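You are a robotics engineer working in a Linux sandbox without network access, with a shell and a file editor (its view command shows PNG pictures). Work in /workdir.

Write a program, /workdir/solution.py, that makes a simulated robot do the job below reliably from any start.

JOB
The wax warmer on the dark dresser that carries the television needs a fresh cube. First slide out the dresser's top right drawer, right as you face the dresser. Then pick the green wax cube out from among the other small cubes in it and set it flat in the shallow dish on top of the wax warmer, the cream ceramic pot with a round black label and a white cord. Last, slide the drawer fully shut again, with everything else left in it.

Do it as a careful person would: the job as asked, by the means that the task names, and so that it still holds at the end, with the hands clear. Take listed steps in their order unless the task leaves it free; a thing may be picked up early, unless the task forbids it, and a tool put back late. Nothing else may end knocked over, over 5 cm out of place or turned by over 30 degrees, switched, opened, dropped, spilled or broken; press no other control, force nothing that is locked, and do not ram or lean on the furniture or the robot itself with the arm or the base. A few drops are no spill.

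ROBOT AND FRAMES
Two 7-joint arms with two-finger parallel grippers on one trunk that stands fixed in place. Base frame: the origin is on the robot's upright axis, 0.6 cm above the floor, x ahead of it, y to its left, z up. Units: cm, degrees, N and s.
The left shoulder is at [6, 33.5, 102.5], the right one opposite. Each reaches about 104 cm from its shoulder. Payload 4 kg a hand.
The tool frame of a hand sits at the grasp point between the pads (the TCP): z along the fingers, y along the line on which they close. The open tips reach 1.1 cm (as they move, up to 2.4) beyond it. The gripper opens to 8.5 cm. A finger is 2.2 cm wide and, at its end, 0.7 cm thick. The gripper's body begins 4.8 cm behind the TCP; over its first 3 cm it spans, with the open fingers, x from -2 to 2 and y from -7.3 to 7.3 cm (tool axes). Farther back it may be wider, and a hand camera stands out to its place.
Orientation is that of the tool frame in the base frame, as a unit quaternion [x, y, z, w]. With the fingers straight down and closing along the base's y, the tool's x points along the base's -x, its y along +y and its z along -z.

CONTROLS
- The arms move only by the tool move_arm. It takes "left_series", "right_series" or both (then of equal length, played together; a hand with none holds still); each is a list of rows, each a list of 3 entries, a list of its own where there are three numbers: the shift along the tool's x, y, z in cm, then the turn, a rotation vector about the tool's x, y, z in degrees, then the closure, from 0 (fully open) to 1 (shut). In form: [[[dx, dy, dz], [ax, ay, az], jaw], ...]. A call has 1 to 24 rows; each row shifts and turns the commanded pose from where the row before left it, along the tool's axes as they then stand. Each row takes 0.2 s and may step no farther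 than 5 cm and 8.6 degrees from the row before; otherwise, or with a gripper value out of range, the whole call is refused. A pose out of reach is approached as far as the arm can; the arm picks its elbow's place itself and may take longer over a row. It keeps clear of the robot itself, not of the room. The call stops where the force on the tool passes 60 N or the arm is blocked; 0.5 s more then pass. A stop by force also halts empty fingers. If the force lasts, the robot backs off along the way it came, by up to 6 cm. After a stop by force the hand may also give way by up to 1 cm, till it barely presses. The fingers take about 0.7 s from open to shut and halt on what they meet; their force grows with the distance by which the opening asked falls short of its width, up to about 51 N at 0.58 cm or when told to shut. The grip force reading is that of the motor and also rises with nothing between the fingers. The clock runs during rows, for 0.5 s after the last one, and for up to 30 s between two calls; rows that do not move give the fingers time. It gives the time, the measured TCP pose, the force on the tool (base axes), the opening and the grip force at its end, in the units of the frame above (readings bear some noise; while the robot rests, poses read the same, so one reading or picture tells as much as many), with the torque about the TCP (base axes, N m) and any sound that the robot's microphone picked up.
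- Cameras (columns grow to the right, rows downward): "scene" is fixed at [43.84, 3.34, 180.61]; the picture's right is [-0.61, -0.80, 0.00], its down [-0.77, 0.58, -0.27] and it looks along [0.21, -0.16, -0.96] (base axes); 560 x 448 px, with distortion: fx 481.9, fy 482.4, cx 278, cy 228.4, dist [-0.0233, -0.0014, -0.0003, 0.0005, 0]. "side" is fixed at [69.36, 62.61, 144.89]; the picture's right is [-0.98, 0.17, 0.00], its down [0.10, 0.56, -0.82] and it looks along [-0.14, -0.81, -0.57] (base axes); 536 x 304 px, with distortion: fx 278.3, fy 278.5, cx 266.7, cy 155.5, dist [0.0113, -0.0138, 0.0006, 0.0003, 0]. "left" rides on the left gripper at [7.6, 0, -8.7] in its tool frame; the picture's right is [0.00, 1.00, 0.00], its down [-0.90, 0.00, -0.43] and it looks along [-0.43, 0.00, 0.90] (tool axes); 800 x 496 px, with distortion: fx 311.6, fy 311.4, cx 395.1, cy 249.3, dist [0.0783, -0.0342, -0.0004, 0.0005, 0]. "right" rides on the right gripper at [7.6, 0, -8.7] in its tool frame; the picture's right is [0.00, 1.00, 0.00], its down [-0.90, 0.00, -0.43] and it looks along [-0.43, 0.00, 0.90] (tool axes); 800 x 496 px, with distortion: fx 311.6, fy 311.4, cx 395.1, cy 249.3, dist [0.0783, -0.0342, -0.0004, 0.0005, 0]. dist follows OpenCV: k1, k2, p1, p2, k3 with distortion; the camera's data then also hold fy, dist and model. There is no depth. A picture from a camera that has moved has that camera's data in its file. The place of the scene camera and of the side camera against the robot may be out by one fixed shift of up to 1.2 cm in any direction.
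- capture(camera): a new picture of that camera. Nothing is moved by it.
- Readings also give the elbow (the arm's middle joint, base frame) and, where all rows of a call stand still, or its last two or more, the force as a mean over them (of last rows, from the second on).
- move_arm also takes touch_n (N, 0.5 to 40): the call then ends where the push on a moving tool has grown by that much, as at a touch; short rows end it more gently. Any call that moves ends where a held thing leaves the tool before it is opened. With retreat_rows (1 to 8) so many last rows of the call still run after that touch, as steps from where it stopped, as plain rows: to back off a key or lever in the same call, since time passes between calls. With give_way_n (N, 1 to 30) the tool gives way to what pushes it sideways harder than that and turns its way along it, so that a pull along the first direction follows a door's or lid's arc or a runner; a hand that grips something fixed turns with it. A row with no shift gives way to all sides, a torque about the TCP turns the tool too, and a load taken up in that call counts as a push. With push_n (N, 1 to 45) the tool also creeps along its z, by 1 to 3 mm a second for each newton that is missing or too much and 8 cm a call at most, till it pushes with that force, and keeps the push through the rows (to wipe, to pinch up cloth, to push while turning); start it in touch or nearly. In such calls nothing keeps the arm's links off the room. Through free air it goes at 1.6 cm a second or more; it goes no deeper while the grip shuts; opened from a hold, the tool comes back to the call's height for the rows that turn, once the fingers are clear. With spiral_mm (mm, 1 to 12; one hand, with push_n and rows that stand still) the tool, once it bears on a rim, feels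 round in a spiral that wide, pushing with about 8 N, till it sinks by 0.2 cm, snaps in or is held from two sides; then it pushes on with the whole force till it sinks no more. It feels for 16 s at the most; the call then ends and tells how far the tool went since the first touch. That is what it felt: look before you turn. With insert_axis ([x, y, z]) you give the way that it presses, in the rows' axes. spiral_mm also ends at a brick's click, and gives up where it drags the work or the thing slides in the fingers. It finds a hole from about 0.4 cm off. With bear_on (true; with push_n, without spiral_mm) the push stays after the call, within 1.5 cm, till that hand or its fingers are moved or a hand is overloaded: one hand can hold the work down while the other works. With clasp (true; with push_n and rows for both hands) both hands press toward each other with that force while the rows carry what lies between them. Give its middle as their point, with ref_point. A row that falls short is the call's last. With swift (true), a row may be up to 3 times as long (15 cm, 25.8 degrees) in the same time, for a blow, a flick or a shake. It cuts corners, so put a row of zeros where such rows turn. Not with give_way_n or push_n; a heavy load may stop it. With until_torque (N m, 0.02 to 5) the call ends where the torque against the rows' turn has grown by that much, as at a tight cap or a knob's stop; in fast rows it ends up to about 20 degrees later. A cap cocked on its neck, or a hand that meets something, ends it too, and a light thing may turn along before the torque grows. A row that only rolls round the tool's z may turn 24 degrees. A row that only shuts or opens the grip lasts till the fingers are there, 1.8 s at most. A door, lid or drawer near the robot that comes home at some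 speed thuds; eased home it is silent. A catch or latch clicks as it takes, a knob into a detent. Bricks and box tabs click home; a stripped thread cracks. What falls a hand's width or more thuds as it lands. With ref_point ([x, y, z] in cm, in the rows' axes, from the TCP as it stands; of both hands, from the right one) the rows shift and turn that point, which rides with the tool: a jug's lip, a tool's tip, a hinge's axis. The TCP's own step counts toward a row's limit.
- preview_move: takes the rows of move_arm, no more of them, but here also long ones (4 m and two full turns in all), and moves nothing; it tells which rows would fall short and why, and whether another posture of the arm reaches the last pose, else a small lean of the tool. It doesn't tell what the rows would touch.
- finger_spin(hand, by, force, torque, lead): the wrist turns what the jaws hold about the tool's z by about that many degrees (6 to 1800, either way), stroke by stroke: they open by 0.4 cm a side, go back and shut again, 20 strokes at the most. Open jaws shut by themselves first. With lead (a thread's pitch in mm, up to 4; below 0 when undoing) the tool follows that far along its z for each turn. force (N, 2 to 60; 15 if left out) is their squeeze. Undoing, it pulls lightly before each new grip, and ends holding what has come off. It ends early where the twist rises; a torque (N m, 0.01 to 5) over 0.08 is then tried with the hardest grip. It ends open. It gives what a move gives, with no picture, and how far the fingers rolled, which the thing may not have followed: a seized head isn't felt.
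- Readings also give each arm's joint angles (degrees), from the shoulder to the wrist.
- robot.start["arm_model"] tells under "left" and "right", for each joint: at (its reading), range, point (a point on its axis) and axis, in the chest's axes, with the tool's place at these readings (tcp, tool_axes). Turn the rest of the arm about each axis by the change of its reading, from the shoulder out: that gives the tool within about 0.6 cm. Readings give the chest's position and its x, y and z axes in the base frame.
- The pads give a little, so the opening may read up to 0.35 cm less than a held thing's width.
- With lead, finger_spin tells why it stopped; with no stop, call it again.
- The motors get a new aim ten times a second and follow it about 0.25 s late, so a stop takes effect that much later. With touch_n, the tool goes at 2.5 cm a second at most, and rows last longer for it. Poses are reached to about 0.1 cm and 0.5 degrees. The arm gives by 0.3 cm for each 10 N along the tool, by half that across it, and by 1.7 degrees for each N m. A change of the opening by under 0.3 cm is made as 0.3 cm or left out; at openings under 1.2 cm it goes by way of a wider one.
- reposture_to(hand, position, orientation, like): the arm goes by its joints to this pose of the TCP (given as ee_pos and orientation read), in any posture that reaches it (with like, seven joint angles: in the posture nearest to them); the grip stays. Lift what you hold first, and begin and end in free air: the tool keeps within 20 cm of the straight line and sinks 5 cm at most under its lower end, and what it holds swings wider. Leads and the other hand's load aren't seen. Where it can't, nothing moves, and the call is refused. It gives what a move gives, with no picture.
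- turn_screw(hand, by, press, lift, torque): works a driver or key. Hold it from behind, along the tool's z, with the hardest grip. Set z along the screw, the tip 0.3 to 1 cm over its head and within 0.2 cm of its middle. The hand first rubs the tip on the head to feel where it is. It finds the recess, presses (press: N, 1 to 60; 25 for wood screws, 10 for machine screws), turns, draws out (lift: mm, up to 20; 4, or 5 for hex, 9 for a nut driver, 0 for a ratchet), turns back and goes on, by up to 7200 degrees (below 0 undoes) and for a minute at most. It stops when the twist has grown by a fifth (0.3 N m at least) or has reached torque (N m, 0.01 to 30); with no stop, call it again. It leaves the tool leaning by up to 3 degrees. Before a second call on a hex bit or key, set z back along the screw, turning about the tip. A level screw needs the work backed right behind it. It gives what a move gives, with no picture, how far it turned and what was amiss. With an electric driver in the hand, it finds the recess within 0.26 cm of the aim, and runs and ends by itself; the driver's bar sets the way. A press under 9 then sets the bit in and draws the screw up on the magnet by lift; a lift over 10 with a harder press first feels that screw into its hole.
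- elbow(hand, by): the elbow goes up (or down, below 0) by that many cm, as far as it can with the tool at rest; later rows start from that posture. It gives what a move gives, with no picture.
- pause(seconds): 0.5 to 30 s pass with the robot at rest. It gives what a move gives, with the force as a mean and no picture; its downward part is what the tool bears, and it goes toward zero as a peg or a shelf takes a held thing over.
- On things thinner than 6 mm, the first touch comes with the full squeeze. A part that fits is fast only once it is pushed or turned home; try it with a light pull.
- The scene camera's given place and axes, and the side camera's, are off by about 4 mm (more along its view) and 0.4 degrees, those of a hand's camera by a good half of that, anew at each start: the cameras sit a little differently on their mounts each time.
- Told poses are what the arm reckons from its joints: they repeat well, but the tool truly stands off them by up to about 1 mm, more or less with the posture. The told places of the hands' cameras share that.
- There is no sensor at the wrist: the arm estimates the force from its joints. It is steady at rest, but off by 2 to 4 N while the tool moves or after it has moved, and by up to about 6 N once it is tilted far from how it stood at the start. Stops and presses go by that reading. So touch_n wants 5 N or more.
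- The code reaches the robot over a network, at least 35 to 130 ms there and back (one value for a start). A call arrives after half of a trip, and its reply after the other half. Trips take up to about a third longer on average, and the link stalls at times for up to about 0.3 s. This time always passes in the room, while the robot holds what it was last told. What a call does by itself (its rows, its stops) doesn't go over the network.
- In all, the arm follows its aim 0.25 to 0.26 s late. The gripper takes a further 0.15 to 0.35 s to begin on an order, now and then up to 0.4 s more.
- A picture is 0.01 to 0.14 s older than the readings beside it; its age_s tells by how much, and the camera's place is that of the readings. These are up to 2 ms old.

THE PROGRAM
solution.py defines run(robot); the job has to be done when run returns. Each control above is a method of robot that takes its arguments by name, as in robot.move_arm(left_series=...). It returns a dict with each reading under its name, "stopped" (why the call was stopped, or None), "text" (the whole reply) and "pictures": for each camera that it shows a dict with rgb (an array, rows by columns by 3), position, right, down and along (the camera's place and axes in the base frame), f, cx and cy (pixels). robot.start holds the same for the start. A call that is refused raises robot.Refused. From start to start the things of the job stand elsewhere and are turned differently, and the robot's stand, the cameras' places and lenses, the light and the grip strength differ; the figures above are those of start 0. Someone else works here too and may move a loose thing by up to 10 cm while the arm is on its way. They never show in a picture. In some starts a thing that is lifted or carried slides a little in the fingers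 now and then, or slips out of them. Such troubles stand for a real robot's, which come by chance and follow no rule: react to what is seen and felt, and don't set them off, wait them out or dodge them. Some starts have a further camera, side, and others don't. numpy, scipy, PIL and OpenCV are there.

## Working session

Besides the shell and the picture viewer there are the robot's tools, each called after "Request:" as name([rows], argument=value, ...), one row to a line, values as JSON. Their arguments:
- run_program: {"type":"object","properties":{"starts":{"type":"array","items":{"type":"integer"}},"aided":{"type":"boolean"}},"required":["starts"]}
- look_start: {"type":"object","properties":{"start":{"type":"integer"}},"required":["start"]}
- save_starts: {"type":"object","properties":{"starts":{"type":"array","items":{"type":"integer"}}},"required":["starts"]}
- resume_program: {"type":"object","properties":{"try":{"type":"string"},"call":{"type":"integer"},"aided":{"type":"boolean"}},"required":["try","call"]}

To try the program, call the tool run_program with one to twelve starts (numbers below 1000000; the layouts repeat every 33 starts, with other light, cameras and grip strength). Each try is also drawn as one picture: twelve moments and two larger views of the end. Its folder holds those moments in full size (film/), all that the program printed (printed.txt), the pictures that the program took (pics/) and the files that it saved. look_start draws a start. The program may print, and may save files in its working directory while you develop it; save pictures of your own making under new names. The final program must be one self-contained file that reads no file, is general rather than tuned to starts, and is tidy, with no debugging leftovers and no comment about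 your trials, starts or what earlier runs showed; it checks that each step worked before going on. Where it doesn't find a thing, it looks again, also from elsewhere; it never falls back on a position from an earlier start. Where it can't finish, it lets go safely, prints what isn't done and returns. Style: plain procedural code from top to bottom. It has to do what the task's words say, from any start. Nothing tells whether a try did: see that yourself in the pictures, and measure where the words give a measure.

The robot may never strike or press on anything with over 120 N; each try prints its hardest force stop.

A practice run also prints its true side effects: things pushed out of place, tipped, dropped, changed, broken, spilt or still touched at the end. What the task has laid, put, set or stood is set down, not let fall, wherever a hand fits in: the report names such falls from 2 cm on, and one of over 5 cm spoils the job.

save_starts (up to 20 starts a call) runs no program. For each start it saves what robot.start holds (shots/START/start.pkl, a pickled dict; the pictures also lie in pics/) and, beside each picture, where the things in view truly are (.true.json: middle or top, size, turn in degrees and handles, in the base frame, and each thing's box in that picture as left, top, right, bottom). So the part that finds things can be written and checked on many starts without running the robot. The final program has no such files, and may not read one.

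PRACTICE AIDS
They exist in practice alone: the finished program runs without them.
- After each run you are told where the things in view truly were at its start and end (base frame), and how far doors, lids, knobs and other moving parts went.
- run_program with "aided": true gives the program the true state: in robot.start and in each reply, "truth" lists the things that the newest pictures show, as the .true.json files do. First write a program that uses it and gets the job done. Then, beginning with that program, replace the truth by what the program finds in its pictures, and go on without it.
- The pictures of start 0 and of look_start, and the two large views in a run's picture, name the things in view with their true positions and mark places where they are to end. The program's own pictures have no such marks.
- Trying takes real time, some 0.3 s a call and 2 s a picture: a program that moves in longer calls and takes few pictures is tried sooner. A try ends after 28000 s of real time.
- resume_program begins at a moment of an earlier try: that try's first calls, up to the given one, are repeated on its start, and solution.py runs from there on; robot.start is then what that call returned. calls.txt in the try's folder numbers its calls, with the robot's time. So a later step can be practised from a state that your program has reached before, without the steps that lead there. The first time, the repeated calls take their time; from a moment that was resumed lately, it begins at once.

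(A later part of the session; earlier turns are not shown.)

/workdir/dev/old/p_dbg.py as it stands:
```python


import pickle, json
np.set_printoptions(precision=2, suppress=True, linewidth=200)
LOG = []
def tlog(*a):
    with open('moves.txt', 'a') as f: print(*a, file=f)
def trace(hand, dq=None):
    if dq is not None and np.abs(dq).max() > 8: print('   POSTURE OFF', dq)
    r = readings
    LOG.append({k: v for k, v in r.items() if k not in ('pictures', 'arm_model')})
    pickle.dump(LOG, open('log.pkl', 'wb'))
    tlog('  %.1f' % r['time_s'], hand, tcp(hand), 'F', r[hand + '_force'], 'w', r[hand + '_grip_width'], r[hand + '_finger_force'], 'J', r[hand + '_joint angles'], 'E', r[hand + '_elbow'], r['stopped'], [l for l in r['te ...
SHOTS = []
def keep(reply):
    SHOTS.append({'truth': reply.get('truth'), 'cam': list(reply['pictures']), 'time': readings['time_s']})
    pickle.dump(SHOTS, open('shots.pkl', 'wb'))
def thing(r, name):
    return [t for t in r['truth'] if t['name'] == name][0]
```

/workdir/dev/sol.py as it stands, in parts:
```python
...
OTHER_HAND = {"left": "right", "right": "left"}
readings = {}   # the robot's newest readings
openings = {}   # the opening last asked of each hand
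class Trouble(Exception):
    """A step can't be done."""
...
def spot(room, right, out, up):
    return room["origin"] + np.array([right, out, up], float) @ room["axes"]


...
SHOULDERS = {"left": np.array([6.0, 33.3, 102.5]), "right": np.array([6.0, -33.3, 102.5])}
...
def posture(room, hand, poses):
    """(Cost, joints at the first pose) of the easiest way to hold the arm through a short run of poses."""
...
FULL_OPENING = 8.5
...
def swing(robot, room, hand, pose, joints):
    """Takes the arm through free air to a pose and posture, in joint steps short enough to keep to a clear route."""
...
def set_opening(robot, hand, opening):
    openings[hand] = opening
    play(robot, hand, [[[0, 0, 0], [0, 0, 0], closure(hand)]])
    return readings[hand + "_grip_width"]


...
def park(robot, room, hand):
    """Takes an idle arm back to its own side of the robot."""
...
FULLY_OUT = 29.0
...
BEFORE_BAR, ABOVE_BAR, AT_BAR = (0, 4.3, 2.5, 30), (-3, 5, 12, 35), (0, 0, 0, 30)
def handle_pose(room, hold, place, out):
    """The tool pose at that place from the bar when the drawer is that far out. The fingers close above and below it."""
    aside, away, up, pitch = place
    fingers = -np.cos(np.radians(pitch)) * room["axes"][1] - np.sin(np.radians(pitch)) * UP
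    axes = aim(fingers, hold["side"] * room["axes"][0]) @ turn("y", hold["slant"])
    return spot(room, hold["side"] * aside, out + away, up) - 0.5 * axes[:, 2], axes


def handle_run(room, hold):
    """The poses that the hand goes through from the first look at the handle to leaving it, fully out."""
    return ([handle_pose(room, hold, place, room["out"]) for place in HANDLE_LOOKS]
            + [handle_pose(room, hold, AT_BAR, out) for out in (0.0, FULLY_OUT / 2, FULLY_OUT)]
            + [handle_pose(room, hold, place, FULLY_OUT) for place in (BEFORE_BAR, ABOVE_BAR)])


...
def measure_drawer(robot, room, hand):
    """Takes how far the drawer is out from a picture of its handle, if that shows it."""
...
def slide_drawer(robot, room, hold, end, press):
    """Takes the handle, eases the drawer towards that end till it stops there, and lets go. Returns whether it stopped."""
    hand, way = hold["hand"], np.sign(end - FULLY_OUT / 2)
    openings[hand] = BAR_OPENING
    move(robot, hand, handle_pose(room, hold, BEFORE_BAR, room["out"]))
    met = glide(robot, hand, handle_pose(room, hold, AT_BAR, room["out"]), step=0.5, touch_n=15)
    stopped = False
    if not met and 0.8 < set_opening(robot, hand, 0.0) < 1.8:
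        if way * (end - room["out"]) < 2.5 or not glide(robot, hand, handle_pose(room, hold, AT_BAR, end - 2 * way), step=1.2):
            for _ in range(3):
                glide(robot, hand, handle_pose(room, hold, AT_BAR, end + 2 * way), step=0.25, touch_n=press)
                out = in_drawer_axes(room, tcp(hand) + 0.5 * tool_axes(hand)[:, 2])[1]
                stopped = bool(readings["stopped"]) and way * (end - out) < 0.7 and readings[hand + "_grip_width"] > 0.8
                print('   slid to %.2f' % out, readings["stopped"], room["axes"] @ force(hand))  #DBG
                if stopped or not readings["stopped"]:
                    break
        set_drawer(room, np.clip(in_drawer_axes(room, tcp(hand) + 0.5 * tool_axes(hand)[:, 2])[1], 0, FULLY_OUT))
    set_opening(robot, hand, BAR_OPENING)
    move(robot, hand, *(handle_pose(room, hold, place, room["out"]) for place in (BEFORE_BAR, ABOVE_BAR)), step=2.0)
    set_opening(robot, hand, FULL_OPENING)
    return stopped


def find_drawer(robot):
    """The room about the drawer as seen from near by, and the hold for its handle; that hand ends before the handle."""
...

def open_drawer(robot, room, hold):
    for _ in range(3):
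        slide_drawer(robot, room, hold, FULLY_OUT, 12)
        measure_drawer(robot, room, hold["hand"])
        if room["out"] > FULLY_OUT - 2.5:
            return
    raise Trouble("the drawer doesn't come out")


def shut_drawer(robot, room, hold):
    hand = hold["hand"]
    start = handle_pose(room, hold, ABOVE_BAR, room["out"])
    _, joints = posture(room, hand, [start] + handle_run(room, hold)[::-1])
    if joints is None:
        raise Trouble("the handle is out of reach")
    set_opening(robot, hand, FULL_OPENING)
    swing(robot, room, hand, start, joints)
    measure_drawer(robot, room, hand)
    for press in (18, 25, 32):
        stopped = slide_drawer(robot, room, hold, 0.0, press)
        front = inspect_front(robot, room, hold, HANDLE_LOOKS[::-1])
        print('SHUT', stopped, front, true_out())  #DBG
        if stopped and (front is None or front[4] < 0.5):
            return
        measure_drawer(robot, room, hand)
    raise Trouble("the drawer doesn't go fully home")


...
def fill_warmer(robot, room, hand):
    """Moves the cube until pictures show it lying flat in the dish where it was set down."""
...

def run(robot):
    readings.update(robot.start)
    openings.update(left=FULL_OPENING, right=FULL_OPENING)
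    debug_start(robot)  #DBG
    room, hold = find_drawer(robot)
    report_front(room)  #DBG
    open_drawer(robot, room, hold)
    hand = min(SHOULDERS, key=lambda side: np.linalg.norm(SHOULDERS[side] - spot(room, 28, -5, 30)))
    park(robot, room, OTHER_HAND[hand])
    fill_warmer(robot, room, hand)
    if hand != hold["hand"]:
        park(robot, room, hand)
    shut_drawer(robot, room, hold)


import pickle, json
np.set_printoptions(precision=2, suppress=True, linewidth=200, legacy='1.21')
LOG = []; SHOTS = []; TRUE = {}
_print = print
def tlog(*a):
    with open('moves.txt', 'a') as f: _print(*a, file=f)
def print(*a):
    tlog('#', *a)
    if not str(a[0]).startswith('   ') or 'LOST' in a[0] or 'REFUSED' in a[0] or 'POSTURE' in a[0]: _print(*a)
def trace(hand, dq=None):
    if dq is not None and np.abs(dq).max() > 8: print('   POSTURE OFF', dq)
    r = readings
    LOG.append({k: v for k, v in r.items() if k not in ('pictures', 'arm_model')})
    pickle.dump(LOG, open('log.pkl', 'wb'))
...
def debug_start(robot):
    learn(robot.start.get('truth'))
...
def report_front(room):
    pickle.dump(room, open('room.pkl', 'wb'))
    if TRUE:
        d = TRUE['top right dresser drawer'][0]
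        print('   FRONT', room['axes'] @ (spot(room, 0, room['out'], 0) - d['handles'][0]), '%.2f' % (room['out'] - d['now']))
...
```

```bash
cd /workdir/dev; cat p_cube.py p_warm.py p_plan.py
```

```text
# ---------------------------------------------------------------- the green cube and what lies around it

CORNERS = np.array([(x, y, z) for x in (-1, 1) for y in (-1, 1) for z in (-1, 1)], float)
BEVEL = 0.3
OUTLINE_WAYS = heading(np.arange(0, 360, 10.0))[:, :2]
MAP_CELL, MAP_CORNER = 0.2, np.array([-32.0, -8.0])


def green_patches(pic):
    """The pixels of each strongly green patch; the model car in its case is too pale to count."""
    rgb = cv2.GaussianBlur(pic["rgb"].astype(np.float32), (0, 0), 0.7)
    green = (rgb[..., 1] - rgb[..., [0, 2]].max(2)) / (rgb[..., 1] + 10)
    count, labels, stats, _ = cv2.connectedComponentsWithStats((green > 0.19).astype(np.uint8))
    patches = [np.argwhere(labels == i)[:, ::-1] for i in range(1, count) if stats[i, 4] >= 30]
    return [patch for patch in patches if np.median(green[patch[:, 1], patch[:, 0]]) > 0.26]


def patch_at(pic, patches, point, within):
    """The patch of a cube's size that shows nearest to the point and within that many cm of it, or None."""
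    pixel, scale = project(pic, point)
    near = [(np.linalg.norm(patch.mean(0) - pixel) / scale, i) for i, patch in enumerate(patches)
            if 1.2 < np.sqrt(len(patch)) / scale < 4.6]
    return patches[min(near)[1]] if near and min(near)[0] < within else None


def spot_cube(room, pics):
    """Rough middle of a cube-sized green thing that two of the pictures show in the drawer or on the dresser."""
    seen = [(pic, green_patches(pic)) for pic in pics]
    sights = [(pic["position"], rays(pic, patch.mean(0))) for pic, patches in seen for patch in patches]
    best, most = None, 0.0
    for (a, ray_a), (b, ray_b) in combinations(sights, 2):
        if np.linalg.norm(a - b) < 3 or ray_a @ ray_b > 0.995:
            continue
        along = np.linalg.lstsq(np.c_[ray_a, -ray_b], b - a, rcond=None)[0]
        point = (a + along[0] * ray_a + b + along[1] * ray_b) / 2
        right, out, up = in_drawer_axes(room, point)
        hits = [(pic, patch_at(pic, patches, point, 1.2)) for pic, patches in seen]
        areas = [len(patch) / project(pic, point)[1] ** 2 for pic, patch in hits if patch is not None]
        in_drawer = abs(right) < 34 and -15 < out < room["out"] - 4 and FLOOR_HEIGHT - 2 < up < 13
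        on_top = -60 < right < 40 and -35 < out < 2 and 18 < up < 40
        if len(areas) >= 2 and sum(areas) > most and (in_drawer or on_top):
            best, most = point, sum(areas)
    return best


def whole_patches(pics, point):
    """(Picture, patch) wherever the cube shows near that point with no finger before it."""
    seen = [(pic, patch_at(pic, green_patches(pic), point, 2.0)) for pic in pics]
    return [(pic, patch) for pic, patch in seen if patch is not None and sample(pic["hidden"], patch).mean() < 0.02]


def outline_misses(pic, patch, centre, yaw, size):
    """By how many cm a bevelled box's outline stands out beyond the patch, all the way round.

    A shift of the whole outline counts less than a wrong shape, since the camera's place is less sure.
    """
    corners, scale = project(pic, centre + (CORNERS * (size / 2 - BEVEL)) @ turn("z", yaw).T)
    model = (corners @ OUTLINE_WAYS.T).max(0) + BEVEL * scale.mean()
    misses = (model - (patch @ OUTLINE_WAYS.T).max(0) - 1.0) / scale.mean()
    return misses - 0.7 * OUTLINE_WAYS @ (2 * misses @ OUTLINE_WAYS / len(misses))


def fit_cube(pics, rough):
    """The cube near that point, lying flat or upright on a narrow face; None unless two pictures show it so."""
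    seen = whole_patches(pics, rough)
    if len(seen) < 2:
        return None

    def size(p, upright):
        return p[[4, 5, 4] if upright else [4, 4, 5]]

    def misses(p, upright):
        return np.concatenate([outline_misses(*view, p[:3], p[3], size(p, upright)) for view in seen]
                              + [[0.6 * (p[4] - 2.6), 1.5 * (p[5] - 0.69 * p[4])]])

    fits = [(least_squares(misses, np.r_[rough, yaw, 2.6, 1.8], args=(upright,), loss="soft_l1", f_scale=0.08,
                           x_scale=[1, 1, 1, 20, 1, 1], max_nfev=25), upright)
            for upright, yaws in ((False, (0, 30, 60)), (True, (0, 45, 90, 135))) for yaw in yaws]
    fit, upright = min(fits, key=lambda f: f[0].cost * (1.2 if f[1] else 1.0))
    print('   fit', len(seen), ['%.3f' % min(f.cost for f, u in fits if u == v) for v in (False, True)], '%.3f' % np.median(np.abs(fit.fun)), fit.x)  #DBG
    if not 2.0 < fit.x[4] < 3.4 or np.median(np.abs(fit.fun)) > 0.2:
        return None
    return {"centre": fit.x[:3], "yaw": fit.x[3], "size": size(fit.x, upright), "upright": upright}


def refit_cube(pic, cube):
    """How far the cube lies from where it was thought to, level, and its further turn; None if it isn't near there."""
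    seen = whole_patches([pic], cube["centre"])
    if not seen:
        return None
    fit = least_squares(lambda p: outline_misses(*seen[0], cube["centre"] + [p[0], p[1], 0], cube["yaw"] + p[2], cube["size"]),
                        np.zeros(3), x_scale=[1, 1, 20])
    return np.r_[fit.x[:2], 0.0], fit.x[2]


def bare_floor(room, pic):
    """Map of the drawer's floor: where this picture shows wood, in light or in shade."""
    right, out = np.meshgrid(np.arange(MAP_CORNER[0], 32, MAP_CELL), np.arange(MAP_CORNER[1], room["out"] - 6, MAP_CELL))
    pixels, _ = project(pic, room["origin"] + np.stack([right, out, np.full_like(out, FLOOR_HEIGHT)], -1) @ room["axes"])
    rgb = cv2.GaussianBlur(pic["rgb"].astype(np.float32), (0, 0), 1.2)
    red, green, blue = (np.log(sample(rgb[..., i], pixels) + 12) for i in range(3))
    tint = np.stack([(red - green) / 0.13, (blue - green) / 0.21], -1)
    visible = sample(pic["hidden"], pixels, outside=1.0) < 0.5
    likely = visible & (out > 2) & (tint[..., 1] < -1)
    if likely.sum() < 2000:
        return np.zeros_like(visible)
    light, used = np.stack([np.ones_like(green), green], -1), likely
    for _ in range(4):
        off = tint - light @ np.linalg.lstsq(light[used], tint[used], rcond=None)[0]
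        odd = np.linalg.norm(off, axis=2)
        used = likely & (odd < np.percentile(odd[likely], 70))
    deep_shade = (green < np.percentile(green[likely], 25)) & (off[..., 1] < 0)
    return visible & (odd < np.where(deep_shade, 2.2, 1.0))


def map_things(room, pics, cube):
    """Maps of the distance (below 0 inside) to any thing on the drawer's floor but the cube, and to the bigger ones."""
    things = (~np.any([bare_floor(room, pic) for pic in pics], 0)).astype(np.uint8)
    foot = cube["centre"] + CORNERS * (cube["size"] / 2 + 0.4) @ turn("z", cube["yaw"]).T
    cv2.fillConvexPoly(things, cv2.convexHull(map_cells(room, foot).astype(np.int32)), 0)
    things = cv2.morphologyEx(things, cv2.MORPH_OPEN, disc(0.9 / MAP_CELL))
    big = np.zeros_like(things)
    for outline in cv2.findContours(things, cv2.RETR_EXTERNAL, cv2.CHAIN_APPROX_SIMPLE)[0]:
        if cv2.contourArea(cv2.convexHull(outline)) * MAP_CELL ** 2 > 24:
            cv2.fillPoly(big, [outline], 1)
    return [MAP_CELL * (cv2.distanceTransform(1 - m, cv2.DIST_L2, 5) - cv2.distanceTransform(m, cv2.DIST_L2, 5))
            for m in (things, big)]


def map_cells(room, points):
    return (in_drawer_axes(room, points)[:, :2] - MAP_CORNER) / MAP_CELL


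# ---------------------------------------------------------------- the wax warmer

# Its shape in its own (right, out, up) axes, from the middle of the dish's floor.
DISH_OVER_TOP, DISH_HALF = 12.1, 4.8
LABEL_MIDDLE, LABEL_RADIUS = np.array([0.0, 5.3, -6.5]), 3.75
LABEL_SPOKES = heading(np.arange(0, 360, 15.0))[:, [0, 2, 1]]
DISH_POINTS = np.array([(x, y, 1.0) for x in np.linspace(-4.4, 4.4, 7) for y in np.linspace(-4.4, 4.4, 7)])
WARMER = np.array([[(-7, 6), (-6, 6), (-12, -1)], [(6, 11), (-1.5, 1.5), (-12, -1)],                    # pot and handle
                   [(-5.7, 5.7), (4.8, 5.7), (-1, 1.8)], [(-5.7, 5.7), (-5.7, -4.8), (-1, 1.8)],        # the dish's rim
                   [(4.8, 5.7), (-5.7, 5.7), (-1, 1.8)], [(-5.7, -4.8), (-5.7, 5.7), (-1, 1.8)]])


def warmer_pixels(pic, poses, points):
    """Where points of the warmer show, for rows of (the dish's x, y, z, the label's heading)."""
    return project(pic, poses[:, None, :3] + points @ facing(poses[:, 3]))[0]


def contrast(bright, dark, full):
    return np.nan_to_num(np.clip((bright - dark) / (bright + dark + 20) / full, 0, 1))


def label_match(pic, level, poses, slack):
    """From 0 to 1: a dark disc with cream all round it, under a bright dish."""
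    cream, label, dish = (sample(level, warmer_pixels(pic, poses, points), outside=np.nan)
                          for points in (LABEL_MIDDLE + (LABEL_RADIUS + slack) * LABEL_SPOKES,
                                         LABEL_MIDDLE + (LABEL_RADIUS - slack) * LABEL_SPOKES, DISH_POINTS[::4]))
    return contrast(cream, label, 0.3).mean(1) * contrast(dish, label.mean(1, keepdims=True), 0.2).mean(1)


def find_warmer(room, pics):
    """Pose of the warmer anywhere on this half of the dresser, if two of the pictures show its label; else None."""
    views = [(pic, grey(pic)) for pic in pics]
    places = np.array([spot(room, right, out, TOP_HEIGHT + DISH_OVER_TOP)
                       for right in np.arange(-30, 42, 0.8) for out in np.arange(-30, -3, 0.8)])
    grid = np.vstack([np.c_[places, np.full(len(places), bearing(room["axes"][1]) + yaw)] for yaw in range(-45, 46, 15)])
    pose = grid[sum(label_match(*view, grid, 0.8) for view in views).argmax()]
    for slack, spread in ((0.7, 1.0), (0.3, 0.4)):
        pose, _ = climb(lambda p: sum(label_match(*view, p, slack) for view in views), pose, spread * np.array([1, 1, 1, 8]))
    return pose if sum(label_match(*view, pose[None], 0.6)[0] > 0.65 for view in views) >= 2 else None


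def dish_shows(pic, warmer):
    """Whether all that the fingers and the cube leave in view of the dish's place is cream."""
    covered = pic["hidden"].copy()
    for patch in green_patches(pic):
        covered[patch[:, 1], patch[:, 0]] = 1
    pixels = warmer_pixels(pic, warmer[None], DISH_POINTS)[0]
    levels = sample(grey(pic), pixels)[sample(cv2.dilate(covered, disc(15)), pixels, outside=1.0) < 0.5]
    print('   dish', len(levels), np.percentile(levels, [0, 10, 50, 90]) if len(levels) else '')  #DBG
    return len(levels) >= 6 and np.percentile(levels, 10) > max(70, 0.5 * np.percentile(levels, 90))


def lies_in_dish(cube, warmer):
    right, out, up = facing(warmer[3]) @ (cube["centre"] - warmer[:3])
    return not cube["upright"] and max(abs(right), abs(out)) < DISH_HALF - 1.2 and abs(up - cube["size"][2] / 2) < 1.3


# ---------------------------------------------------------------- planning the cube's way

LEANS = range(-40, 41, 5)
PAD_PLAY = 0.75     # between each pad and the cube while the fingers are lowered round it
HOVER = 5.0


def grip_pose(foot, height, yaw, lean):
    """The tool pose for a cube that high on that foot point: the camera on the side of yaw, leaning about the closing line."""
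    axes = aim(-UP, heading(yaw)) @ turn("y", lean)
    tip = foot + UP * max(height - 1.3, 0.35 + FINGER_HALF_WIDTH * abs(np.sin(np.radians(lean))))
    return tip - FINGER_REACH * axes[:, 2], axes


def tightness(room, poses, opening, floor):
    """Cost of the tightest place on straight lines through the poses; floor is a level that the finger ends may touch."""
    gap, fingers = np.inf, finger_points(opening)
    for start, end in zip(poses, poses[1:]):
        for position, axes in poses_between(start, end, 5.0, 25.0):
            points = position + HAND_POINTS @ axes.T
            gap = min(gap, room_gap(room, points), box_gap(BODY, points) - 2,
                      room_gap(room, position + fingers @ axes.T, above=floor + 1.2) + 1)
            if gap < 0.7:
                return np.inf
    return max(0.0, 3 - gap) ** 2


def crowding(room, maps, pose, opening):
    """Cost of the hand's low parts coming down on the other things in the drawer."""
    points = pose[0] + np.vstack([finger_points(opening), HAND_POINTS]) @ pose[1].T
    heights = in_drawer_axes(room, points)[:, 2] - FLOOR_HEIGHT
    gaps = [sample(distances, map_cells(room, points[heights < top]), outside=5.0).min(initial=5.0)
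            for distances, top in zip(maps, (2.5, 5.2))]
    return 7 * max(0.0, 0.9 - min(gaps)) ** 1.5


def grip_choices(cube):
    """(Cost, turn against the cube's faces, lean, shift along its faces, whether it can be laid flat so), cheapest first."""
    choices = []
    for angle, lean, shift in product(range(0, 360, 15), LEANS, (0.0, 0.6, -0.6)):
        askew = abs(wrap(angle, 90))
        # An upright cube can only be turned flat when the pads hold its narrow sides.
        turns_flat = cube["upright"] and abs(wrap(angle - 90, 180)) < 20
        cost = (4 + askew / 15 if askew else 0) + (lean / 30) ** 2 + 2 * abs(shift) + 8 * (cube["upright"] and not turns_flat)
        if not (shift and (askew or cube["upright"])):
            choices.append((cost, angle, lean, shift, turns_flat))
    return sorted(choices)


def grip_way(room, cube, maps, angle, lean, shift):
    """(Cost, opening, poses from the grip up into free air) for one way to take the cube."""
    yaw = cube["yaw"] + angle
    foot = cube["centre"] - UP * cube["size"][2] / 2 + shift * heading(yaw)
    opening = np.abs(heading(angle + 90.0)) @ (cube["size"] - 2 * BEVEL) + 2 * BEVEL + 2 * PAD_PLAY
    pose = grip_pose(foot, cube["size"][2], yaw, lean)
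    low = [pose, shifted(pose, HOVER * UP)]
    cost = tightness(room, low, opening, foot[2])
    if cost == np.inf:
        return cost, opening, low
    in_drawer = in_drawer_axes(room, foot)[2] < TOP_HEIGHT - 8
    exits = [shifted(pose, (25 if in_drawer else 12) * UP + out * room["axes"][1]) for out in (0, 5, -4, 10, 15)]
    costs = [tightness(room, [low[1], way_out], opening, foot[2]) / 2 + 0.05 * i for i, way_out in enumerate(exits)]
    cost += min(costs) + (crowding(room, maps, pose, opening) if in_drawer else 0)
    return cost, opening, low + [exits[np.argmin(costs)]]


def landings(room, hand, warmer, lean):
    """(Cost, yaw, poses from before the warmer down into its dish) for each turn of the hand that can do that."""
    found = []
    for yaw, left in product(range(0, 360, 20), (7, 0)):
        pose = grip_pose(warmer[:3], 0.0, yaw, lean)
        way = [shifted(pose, np.array([-left, 16, HOVER + 1]) @ room["axes"]), shifted(pose, HOVER * UP), pose]
        cost = posture(room, hand, way)[0] + (0 if left else 0.7)
        cost += tightness(room, way[::-1], 4.0, warmer[2]) if cost < np.inf else 0
        if cost < np.inf:
            found.append((cost, yaw, way))
    return found


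def turning_way(room, start, end, yaws, leans):
    """Poses that lead from one pose to another over the drawer, rising early and turning evenly."""
    tip, end_tip = (position + FINGER_REACH * axes[:, 2] for position, axes in (start, end))
    way = []
    for share in (0.25, 0.5, 0.75):
        axes = grip_pose(tip, 0.0, *(a + share * (b - a) for a, b in (yaws, leans)))[1]
        point = tip + (end_tip - tip) * [share, share, share ** 0.7]
        point += room["axes"][1] * np.clip(11 - in_drawer_axes(room, point)[1], 0, 5)
        way.append((point - FINGER_REACH * axes[:, 2], axes))
    return way


def plan_carry(room, hand, cube, maps, warmer):
    """The cheapest way to take the cube and carry it to the dish, or None."""
    ends, best = {}, {"cost": np.inf}
    for cost, angle, lean, shift, turns_flat in grip_choices(cube):
        if cost >= best["cost"]:
            break
        room_cost, opening, way = grip_way(room, cube, maps, angle, lean, shift)
        cost += room_cost
        reach = posture(room, hand, way)[0] if cost < best["cost"] else np.inf
        if cost + reach >= best["cost"]:
            continue
        yaw, options = cube["yaw"] + angle, []
        for end_lean in [other for other in LEANS if abs(other - lean) >= 60] if turns_flat else [lean]:
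            if end_lean not in ends:
                ends[end_lean] = landings(room, hand, warmer, end_lean)
            tilt = 90 - abs(end_lean - lean) if turns_flat else 0
            options += [(end_cost + tilt / 10 + abs(change) / 120, change, end_lean, landing)
                        for end_cost, end_yaw, landing in ends[end_lean]
                        for change in wrap(end_yaw - yaw) + np.array([0, -360, 360]) if abs(change) < 230]
        for end_cost, change, end_lean, landing in sorted(options, key=lambda option: option[0])[:10]:
            if cost + reach + end_cost >= best["cost"]:
                break
            carry = turning_way(room, way[-1], landing[0], (yaw, yaw + change), (lean, end_lean)) + landing
            whole, joints = posture(room, hand, way[-1:] + way + carry)
            total = cost + end_cost + whole
            total += tightness(room, way[-1:] + carry[:-2], 4.0, -np.inf) if total < best["cost"] else 0
            if total < best["cost"]:
                best = {"cost": total, "opening": opening, "way": way, "carry": carry, "joints": joints}
                best.update(yaw=yaw, lean=lean, dbg=(angle, shift, room_cost, reach, whole, end_cost, change, end_lean))  #DBG
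    return best if best["cost"] < np.inf else None
```

```bash
cd /workdir/dev; cat p_handle.py p_dbg.py mk.sh; cat ../runs/012_start9/moves.txt | cut -c1-220
```

```text
# ---------------------------------------------------------------- the drawer's handle

# A bail handle's centre line and radius (right, out, up, radius) from the middle of its bar; it ends in rosettes.
HALF_BAIL = np.array([[0.7, -0.05, 0.0, 0.62], [2.1, -0.18, 0.08, 0.57], [3.3, -0.25, 0.21, 0.5],
                      [4.2, -0.32, 0.46, 0.43], [4.8, -0.47, 0.88, 0.39], [5.15, -0.69, 1.4, 0.38],
                      [5.3, -1.19, 2.4, 0.35], [5.45, -2.85, 3.8, 1.3]])
BAIL = np.vstack([HALF_BAIL[::-1] * [-1, 1, 1, 1], HALF_BAIL])
# The other drawers' handles from the shut top right one, in drawer axes.
OTHER_HANDLES = np.array([[0, 0, -24.1], [0, 0, -48.9], [-73.8, 0, 0], [-73.8, 0, -24.1], [-73.8, 0, -48.9]])
HANDLE_HEIGHTS = np.arange(56.0, 79.0, 2.0)


def brass(pic, distance):
    """Soft mask of what is thin and much brighter than its surroundings."""
    size = 4.5 * pic["f"] / distance
    level = grey(pic)
    ground = cv2.morphologyEx(level, cv2.MORPH_OPEN, disc(size))
    peak = cv2.dilate(level, disc(size / 3))
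    mask = (level > 1.25 * ground + 12) & (level - ground > 0.3 * (peak - ground))
    return cv2.GaussianBlur(mask.astype(np.float32), (0, 0), 0.8)


def bail_match(pic, mask, bars, yaws, slack):
    """For each handle pose, from 0 to 1: brass along its line and none on either side of it."""
    line, scale = project(pic, bars[..., None, :] + BAIL[:, :3] @ facing(yaws))
    across = unit(np.gradient(line, axis=-2) + 1e-9)[..., ::-1] * [1, -1]
    side = across * ((BAIL[:, 3] + slack) * scale + 1.0)[..., None]
    beside = sample(mask, line + side) + sample(mask, line - side)
    return np.maximum((sample(mask, line) - 0.7 * beside).mean(-1), 0.0)


def front_match(views, poses, slack):
    """Matches per view and handle, for rows of (top right bar's x, y, z, the front's heading, how far it is out)."""
    offsets = np.concatenate([np.zeros((len(poses), 1, 3)), OTHER_HANDLES - poses[:, 4, None, None] * [0, 1, 0]], 1)
    bars = poses[:, None, :3] + offsets @ facing(poses[:, 3])
    return np.array([bail_match(pic, mask, bars, poses[:, 3:4], slack) for pic, mask in views])


def handle_guesses(pic, mask):
    """The best poses of single handles in one picture, tried on every patch of brass."""
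    count, labels, stats, centres = cv2.connectedComponentsWithStats((mask > 0.25).astype(np.uint8))
    guesses = []
    for i in range(1, count):
        if not (60 < stats[i, 4] < 4000 and 18 < stats[i, 2:4].max() < 160) or rays(pic, centres[i])[2] > -0.1:
            continue
        middles = at_height(pic, centres[i], HANDLE_HEIGHTS + 2.0)
        yaws = bearing(pic["position"] - middles[0]) + np.arange(-84.0, 85.0, 8.0)
        bars = middles[:, None] - np.array([0, -1.4, 2.0]) @ facing(yaws)
        scores = bail_match(pic, mask, bars, yaws, 0.7)
        row, column = np.unravel_index(scores.argmax(), scores.shape)
        guesses.append((scores.max(), np.r_[bars[row, column], yaws[column]]))
    return [guess for _, guess in sorted(guesses, key=lambda g: -g[0])[:8]]


def find_front(pics):
    """Rough pose of the top right handle from pictures taken anywhere, or None."""
    views = [(pic, brass(pic, 65.0)) for pic in pics]
    best, most = None, 0.0
    for view in views:
        for guess in handle_guesses(*view):
            guess, score = climb(lambda p: bail_match(*view, p[:, :3], p[:, 3], 0.5), guess, [1, 1, 2, 6], 10)
            if score < 0.55:
                continue
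            ray = unit(guess[:3] - view[0]["position"])
            grid = np.array([np.r_[guess[:3] + ray * far, guess[3] + turn, out] for far in np.arange(-6, 6.1, 1.0)
                             for turn in (-6, -3, 0, 3, 6) for out in np.arange(0, 15, 0.7)])
            guess = grid[front_match([view], grid, 0.7).sum((0, 2)).argmax()]
            guess, score = climb(lambda p: front_match(views, p, 0.5).sum((0, 2)), guess, [0.5, 0.5, 0.7, 2, 0.5])
            handles_seen = (front_match(views, guess[None], 0.5).max(0)[0] > 0.4).sum()
            if score > most and handles_seen >= 2 and HANDLE_HEIGHTS[0] < guess[2] < HANDLE_HEIGHTS[-1]:
                best, most = guess, score
    return best


def fit_front(pics, guess):
    """Exact pose of the top right handle from near pictures, or None if they don't show it there."""
    views = [(pic, brass(pic, np.linalg.norm(guess[:3] - pic["position"]))) for pic in pics]
    weights = np.r_[2.0, np.ones(len(OTHER_HANDLES))]
    pose = guess
    for slack, spread in ((0.8, 1.0), (0.4, 0.4), (0.1, 0.15)):
        pose, _ = climb(lambda p: front_match(views, p, slack).sum(0) @ weights, pose,
                        spread * np.array([1, 1, 1, 2, 1]), crowd=240)
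    top_matches = front_match(views, pose[None], 0.4)[:, 0, 0]
    return pose if (top_matches > 0.6).sum() >= min(2, len(pics)) else None


import pickle, json
np.set_printoptions(precision=2, suppress=True, linewidth=200, legacy='1.21')
LOG = []; SHOTS = []; TRUE = {}
_print = print
def tlog(*a):
    with open('moves.txt', 'a') as f: _print(*a, file=f)
def print(*a):
    tlog('#', *a)
    if not str(a[0]).startswith('   ') or 'LOST' in a[0] or 'REFUSED' in a[0] or 'POSTURE' in a[0]: _print(*a)
def trace(hand, dq=None):
    if dq is not None and np.abs(dq).max() > 8: print('   POSTURE OFF', dq)
    r = readings
    LOG.append({k: v for k, v in r.items() if k not in ('pictures', 'arm_model')})
    pickle.dump(LOG, open('log.pkl', 'wb'))
    tlog('  %.1f' % r['time_s'], hand, tcp(hand), 'F', r[hand + '_force'], 'w', r[hand + '_grip_width'], r[hand + '_finger_force'], 'J', r[hand + '_joint angles'], r['stopped'], [l for l in r['text'].split('\n') if 'reach' in l or 'sound' in l or 'heard' in l])
def learn(truth):
    names = {t['name'] for t in truth or []}
    for n in names: TRUE[n] = [t for t in truth if t['name'] == n]
def debug_start(robot):
    learn(robot.start.get('truth'))
def keep(reply, hand):
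    SHOTS.append({'truth': reply.get('truth'), 'cam': [hand], 'time': readings['time_s'], 'tool': (tcp(hand), tool_axes(hand), readings[hand + '_grip_width'])})
    learn(reply.get('truth'))
    tlog('   picture', len(SHOTS) - 1)
    pickle.dump(SHOTS, open('shots.pkl', 'wb'))
def true_out():
    return TRUE['top right dresser drawer'][0]['now'] if TRUE else ''
def report_front(room):
    pickle.dump(room, open('room.pkl', 'wb'))
    if TRUE:
        d = TRUE['top right dresser drawer'][0]
        print('   FRONT', room['axes'] @ (spot(room, 0, room['out'], 0) - d['handles'][0]), '%.2f' % (room['out'] - d['now']))
def report_warmer(room, w):
    print('   WARMER', in_drawer_axes(room, w[:3]), room['axes'] @ (w[:3] - TRUE['wax warmer dish'][0]['top']) if 'wax warmer dish' in TRUE else '')
def true_cube(p):
    return min(TRUE['wax cube'], key=lambda t: np.linalg.norm(p - t['centre']))
def report_cube(room, cube, w):
    e = ''
    if 'wax cube' in TRUE:
        t = true_cube(cube['centre']); e = 'err %s %.0f tilt %s' % (room['axes'] @ (cube['centre'] - t['centre']), wrap(cube['yaw'] - t['yaw'], 90), t['tilt'])
    print('CUBE', in_drawer_axes(room, cube['centre']), '%.0f' % wrap(cube['yaw'] - bearing(room['axes'][0]), 90), 'upright' * cube['upright'], e, facing(w[3]) @ (cube['centre'] - w[:3]) if cube['centre'][2] > w[2] - 3 else '')
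def report_grip(hand, pose):
    if 'wax cube' in TRUE:
        t = true_cube(tcp(hand)); A = tool_axes(hand); tip = tcp(hand) + 2.3 * A[:, 2]
        print('   GRIP across %.2f along %.2f low corner over floor %.2f yaw %.1f' % ((t['centre'] - tip) @ A[:, 1], (t['centre'] - tip) @ np.cross(A[:, 1], UP), tip[2] - 1.1 * abs(A[2, 0]) - t['foot_top_z'][0], wrap(bearing(A[:, 1]) - t['yaw'], 90)))
cd /workdir/dev
cat p_head.py p_handle.py p_room.py p_arm.py p_move.py p_cube.py p_warm.py p_plan.py p_job.py p_dbg.py > sol.py
# HOLD 3.228675710576329 {'hand': 'left', 'side': 1, 'slant': 0, 'joints': array([-19.65,  56.99,   0.  ,  94.84,  81.91, -45.24,  55.2 ])}
   route 2 3 8.2
  4.0 left [ 65.03  32.35 111.44] F [-0.4, -0.7, -2.4] w 8.53 0.1 J [12.6, 18.9, 1.0, 81.2, 26.9, 55.4, 120.4] None []
  7.3 left [81.02 40.27 97.81] F [0.2, -1.9, 0.1] w 8.53 0.1 J [-3.5, 37.9, 0.5, 87.9, 53.4, 5.2, 89.2] None []
  10.6 left [72.87 34.01 79.96] F [-1.7, -2.0, 1.0] w 8.53 0.0 J [-20.8, 57.2, -1.1, 94.4, 82.8, -44.9, 55.1] None []
  11.4 left [72.71 34.03 80.06] F [1.1, 0.3, -0.1] w 8.53 0.0 J [-20.5, 56.7, -0.8, 94.5, 83.6, -44.3, 54.2] None []
   picture 0
  13.1 left [64.74 22.54 75.86] F [-1.9, 0.3, 1.4] w 8.53 0.0 J [-12.8, 61.3, -4.0, 115.6, 50.3, -55.1, 89.9] None []
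   picture 1
  14.6 left [71.44 18.23 70.99] F [0.3, -1.4, 1.9] w 8.53 0.1 J [-7.4, 69.8, -6.0, 100.4, 48.0, -49.3, 85.4] None []
   picture 2
#    FRONT [0.18 0.49 0.36] -0.01
  17.3 left [72.69 13.79 70.06] F [-1.3, -0.1, 3.6] w 3.35 0.0 J [-1.9, 71.4, -6.6, 97.4, 41.7, -47.6, 87.1] None []
  19.9 left [76.07 11.09 67.43] F [1.2, -0.6, -0.6] w 3.35 0.1 J [1.2, 75.8, -7.2, 88.1, 40.7, -42.6, 84.4] None []
  21.5 left [76.09 11.13 67.45] F [-1.6, -0.9, 2.3] w 1.24 44.1 J [1.1, 75.7, -7.3, 88.1, 40.8, -42.6, 84.3] None []
  26.7 left [55.18 28.22 67.43] F [5.0, 0.3, 2.1] w 1.24 44.0 J [-19.7, 76.0, 4.4, 122.4, 55.1, -73.7, 104.4] None []
  29.6 left [53.72 29.4  67.42] F [4.3, -2.2, 2.1] w 1.24 44.0 J [-21.8, 76.5, 5.6, 123.7, 57.4, -75.0, 105.8] stopped in row 12 (left hand): the force on the tool changed by as much as was asked; the commanded pose now 
#    slid to 28.84 stopped in row 12 (left hand): the force on the tool changed by as much as was asked; the commanded pose now lies on the row's line, as far along as the tool got [-1.03 -4.72  2.1 ]
  30.8 left [53.66 29.26 67.56] F [0.3, 0.4, 0.8] w 3.4 0.0 J [-21.5, 76.0, 5.6, 124.2, 57.0, -74.8, 106.0] None []
  33.2 left [51.69 34.85 79.56] F [-2.0, -0.6, 2.5] w 3.4 0.0 J [-24.8, 51.8, 13.1, 131.3, 72.9, -65.4, 88.9] None []
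  34.8 left [51.64 34.85 79.6 ] F [0.6, 0.8, 0.3] w 8.48 0.1 J [-24.9, 51.7, 13.1, 131.4, 72.9, -65.4, 89.0] None []
   picture 3
# OUT felt 28.84 seen 28.75 match 0.92 28.86
   route 2 3 5.0
  38.7 left [60.16 56.29 88.24] F [-0.3, -1.2, 0.3] w 8.48 0.0 J [-56.6, 38.6, -29.9, 114.0, 54.1, -9.7, 89.1] None []
  42.2 left [ 51.39  60.09 105.81] F [-0.2, -0.6, -0.3] w 8.48 0.1 J [-83.7, 24.7, -68.3, 97.5, 30.0, 44.9, 94.0] None []
#    POSTURE OFF [ 6.69 -2.06 12.54 -1.61 -1.35 -0.74  5.62]
  45.7 left [ 34.03  41.34 118.52] F [-1.0, 0.2, 0.0] w 8.48 0.0 J [-110.3, 6.5, -101.1, 81.9, 6.6, 99.1, 100.1] None []
  46.5 right [ 42.93 -16.51 113.33] F [0.9, 0.4, -0.5] w 8.53 0.0 J [-1.8, 15.4, -35.6, 75.5, 8.9, 91.8, 147.4] None []
   route 2 1 7.6
  49.2 right [ 54.78 -12.25 115.68] F [0.3, -1.7, 0.2] w 8.53 0.0 J [39.6, 19.7, -1.7, 71.3, 32.7, 80.2, 129.6] None []
   picture 4
   route 2 1 9.7
  53.6 right [ 56.24  -5.32 114.22] F [0.1, -1.4, 0.1] w 8.53 0.0 J [48.1, 28.4, 0.4, 63.1, 37.5, 83.6, 61.9] None []
   picture 5
#    WARMER [ 30.59 -11.67  34.22] [ 0.05 -0.07  0.08]
  54.8 right [ 56.23  -5.34 114.25] F [-0.1, -1.4, 0.0] w 8.53 0.0 J [48.1, 28.4, 0.4, 63.1, 37.5, 83.6, 61.9] None []
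   route 2 1 5.1
  58.5 right [49.29 -4.97 91.62] F [-1.3, -3.4, -2.0] w 8.53 0.0 J [24.1, 26.0, -2.4, 102.3, -17.4, 37.4, 67.9] None []
   picture 6
   route 2 1 4.7
  61.8 right [58.65  6.45 92.6 ] F [-0.3, -1.5, -2.1] w 8.53 0.0 J [33.5, 49.6, -1.0, 52.4, -5.5, 72.7, 47.9] None []
   picture 7
#    fit 2 ['0.081', '0.187'] 0.033 [58.49  3.21 60.51 75.16  2.68  1.84]
# CUBE [17.14  8.97 -6.75] 25  err [-0.    0.02 -0.19] 1 tilt 0 
# PLAN 0.5 camside 25 -10 [ 90.     0.     0.     0.     0.11   0.25  -5.16 -10.  ]
  66.3 right [58.65  6.45 92.61] F [-0.5, -1.6, -2.2] w 4.24 0.0 J [33.5, 49.6, -1.0, 52.4, -5.5, 72.6, 47.9] None []
   route 2 2 5.3
  69.0 right [58.45  4.61 89.76] F [2.4, -1.2, -0.5] w 4.24 0.0 J [34.7, 48.9, -3.3, 59.1, 4.1, 66.6, 84.1] None []
  71.6 right [58.11  3.37 87.39] F [1.7, -1.1, -1.7] w 4.24 0.1 J [37.1, 48.6, -3.1, 64.8, 11.7, 61.4, 120.7] None []
  77.0 right [58.14  3.32 75.37] F [-0.6, -1.4, -0.8] w 4.24 0.0 J [38.1, 57.3, -1.1, 70.7, 12.6, 46.6, 118.1] None []
  80.8 right [58.17  3.31 67.47] F [-0.6, -1.6, -1.2] w 4.24 0.0 J [38.3, 64.9, -0.7, 70.5, 14.0, 39.3, 116.0] None []
   picture 8
#    refit (array([ 0.15, -0.05,  0.  ]), -0.231855353499879)
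  81.7 right [58.24  3.28 65.99] F [-1.1, -1.7, -1.4] w 4.24 0.0 J [38.9, 66.5, 0.7, 70.0, 12.3, 38.0, 116.9] None []
  85.3 right [58.25  3.32 62.21] F [-0.9, -0.8, 1.3] w 4.24 0.1 J [39.0, 70.6, 0.7, 68.5, 12.9, 35.6, 116.0] stopped in row 15 (right hand): the force on the tool changed by as much as was asked; the commanded pose now l
#    feel stopped in row 15 (right hand): the force on the tool changed by as much as was asked; the commanded pose now lies on the row's line, as far along as the tool got -0.19 F 2.7 [-0.    0.05 -0.19]
  86.1 right [58.22  3.25 62.82] F [0.0, -0.7, 0.0] w 4.24 0.0 J [38.9, 69.8, 0.6, 69.1, 13.0, 35.7, 116.0] None []
   picture 9
#    GRIP across 0.02 along -0.12 low corner over floor 0.56 yaw 1.0
  87.9 right [58.23  3.27 62.83] F [0.2, -0.6, 0.2] w 2.76 43.6 J [38.9, 69.8, 0.6, 69.0, 13.0, 35.8, 116.0] None []
#    gripped 2.76 43.6
  89.0 right [58.25  3.23 67.42] F [0.1, -1.5, -1.3] w 2.76 44.0 J [38.0, 65.1, -0.7, 70.1, 13.2, 39.7, 116.9] None []
  91.8 right [58.12  3.31 87.39] F [-0.9, -1.3, -2.2] w 2.76 43.6 J [37.7, 48.3, -2.4, 65.5, 11.9, 60.7, 120.5] None []
  93.4 right [55.49  3.32 96.11] F [-1.2, -1.3, 0.0] w 2.76 44.0 J [38.4, 41.3, -3.8, 62.7, 11.3, 70.8, 119.6] None []
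  94.5 right [ 54.52   2.12 101.41] F [-0.6, -1.4, -0.1] w 2.76 43.9 J [38.0, 38.0, -4.2, 58.9, 11.1, 78.4, 119.8] None []
  95.7 right [ 53.83   0.66 106.19] F [0.3, 0.0, 0.3] w 2.76 44.0 J [38.7, 34.7, -1.8, 56.0, 9.7, 83.9, 120.3] None []
  97.1 right [ 57.61  -4.64 110.24] F [0.1, -0.8, -2.0] w 2.76 44.1 J [32.1, 35.1, -1.8, 47.9, 9.0, 90.7, 127.3] None []
  99.5 right [ 65.54 -20.08 109.37] F [-1.6, -1.4, 0.9] w 2.76 43.9 J [14.2, 36.9, -2.5, 46.3, 7.7, 88.7, 144.1] None []
   picture 10
#    dish 31 [ 67.65 129.34 189.21 211.05]
  104.3 right [ 65.56 -20.18 104.43] F [-0.6, -0.9, -0.8] w 2.76 44.3 J [14.3, 36.7, -1.4, 55.6, 6.8, 79.7, 144.2] stopped in row 21 (right hand): the force on the tool changed by as much as was asked; the commanded pose
#    feel stopped in row 21 (right hand): the force on the tool changed by as much as was asked; the commanded pose now lies on the row's line, as far along as the tool got 0.15 F -1.7 [ 0.01 -0.04  0.15]
  105.5 right [ 65.56 -20.18 104.43] F [-0.4, -0.6, -1.7] w 4.24 0.1 J [14.3, 36.7, -1.4, 55.6, 6.7, 79.7, 144.2] None []
  107.3 right [ 65.58 -20.21 109.4 ] F [-0.6, -1.3, -3.1] w 4.24 0.0 J [14.2, 37.1, -1.7, 45.9, 6.8, 89.0, 145.1] None []
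  109.1 right [ 57.67  -4.51 110.24] F [-0.6, -0.2, -1.0] w 4.24 0.1 J [31.8, 35.8, -2.9, 46.7, 10.0, 91.8, 126.4] None []
  111.0 right [ 57.62  -4.49 110.32] F [-1.4, -0.4, -1.3] w 8.53 0.2 J [31.8, 35.7, -3.0, 46.8, 9.9, 91.8, 126.5] None []
   route 2 1 5.2
  113.3 right [ 64.64 -21.03 115.66] F [-1.3, -1.4, -1.9] w 8.53 0.0 J [3.0, 33.5, -21.5, 43.3, 13.8, 91.6, 156.7] None []
   picture 11
   route 2 2 4.9
  117.6 right [ 63.01 -19.09 114.42] F [-0.5, -1.9, -1.2] w 8.53 0.0 J [15.6, 32.4, -9.6, 46.7, 17.4, 91.8, 91.3] None []
  121.7 right [ 60.85 -17.48 114.86] F [-0.3, -1.8, -1.2] w 8.53 0.1 J [28.6, 30.8, 1.9, 50.7, 21.6, 91.8, 25.3] None []
   picture 12
#    fit 2 ['0.042', '0.250'] 0.028 [ 65.86 -20.33 102.22  69.07   2.6    1.75]
# CUBE [ 30.67 -11.66  34.96] 18  err [-0.02 -0.07 -0.08] -1 tilt 0 [0.08 0.03 0.74]
   route 3 2 7.4
  125.5 right [ 40.18 -25.04 120.18] F [0.6, -3.8, -0.7] w 8.53 0.0 J [80.6, 10.1, 60.0, 76.2, 15.6, 100.3, 8.8] None []
#    POSTURE OFF [-1.1   3.64  7.56  1.59 -2.65  1.26  8.59]
  128.9 right [ 33.98 -41.27 118.49] F [-0.8, -3.1, -2.4] w 8.53 0.0 J [84.0, 12.2, 121.2, 85.1, -10.6, 101.1, 36.0] None []
```

```bash
cd /workdir/dev; python3 - <<'E'
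s=open('p_job.py').read()
s=s.replace('''def open_drawer(robot, room, hold):
    for _ in range(3):
        slide_drawer(robot, room, hold, FULLY_OUT, 12)
        measure_drawer(robot, room, hold["hand"])
''','''def open_drawer(robot, room, hold):
    """Slides the drawer out, and notes in the hold the posture in which the arm left the handle."""
    for _ in range(3):
        slide_drawer(robot, room, hold, FULLY_OUT, 12)
        hold["joints"] = np.array(readings[hold["hand"] + "_joint angles"])
        measure_drawer(robot, room, hold["hand"])
''')
s=s.replace('''    start = handle_pose(room, hold, ABOVE_BAR, room["out"])
    _, joints = posture(room, hand, [start] + handle_run(room, hold)[::-1])
    if joints is None:
        raise Trouble("the handle is out of reach")
    set_opening(robot, hand, FULL_OPENING)
    swing(robot, room, hand, start, joints)
''','''    set_opening(robot, hand, FULL_OPENING)
    swing(robot, room, hand, handle_pose(room, hold, ABOVE_BAR, room["out"]), hold["joints"])
''')
i=s.index('def run(robot):')
s=s[:i]+'''def run(robot):
    readings.update(robot.start)
    openings.update(left=FULL_OPENING, right=FULL_OPENING)
    debug_start(robot)  #DBG
    try:
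        room, hold = find_drawer(robot)
        report_front(room)  #DBG
        open_drawer(robot, room, hold)
    except (Trouble, robot.Refused) as trouble:
        print("Not done: opening the drawer, moving the cube and shutting the drawer;", trouble)
        return

    hand = min(SHOULDERS, key=lambda side: np.linalg.norm(SHOULDERS[side] - spot(room, 28, -5, 30)))
    try:
        park(robot, room, OTHER_HAND[hand])
        fill_warmer(robot, room, hand)
        print("The green cube lies in the dish.")
    except (Trouble, robot.Refused) as trouble:
        print("Not done: setting the green cube in the dish;", trouble)

    try:
        if hand != hold["hand"]:
            park(robot, room, hand)
        shut_drawer(robot, room, hold)
        print("The drawer is shut.")
    except (Trouble, robot.Refused) as trouble:
        print("Not done: shutting the drawer;", trouble)
'''
open('p_job.py','w').write(s)
E
sh mk.sh; cp sol.py ../solution.py; python3 -c "import sol"
```

```text
(no output)
```

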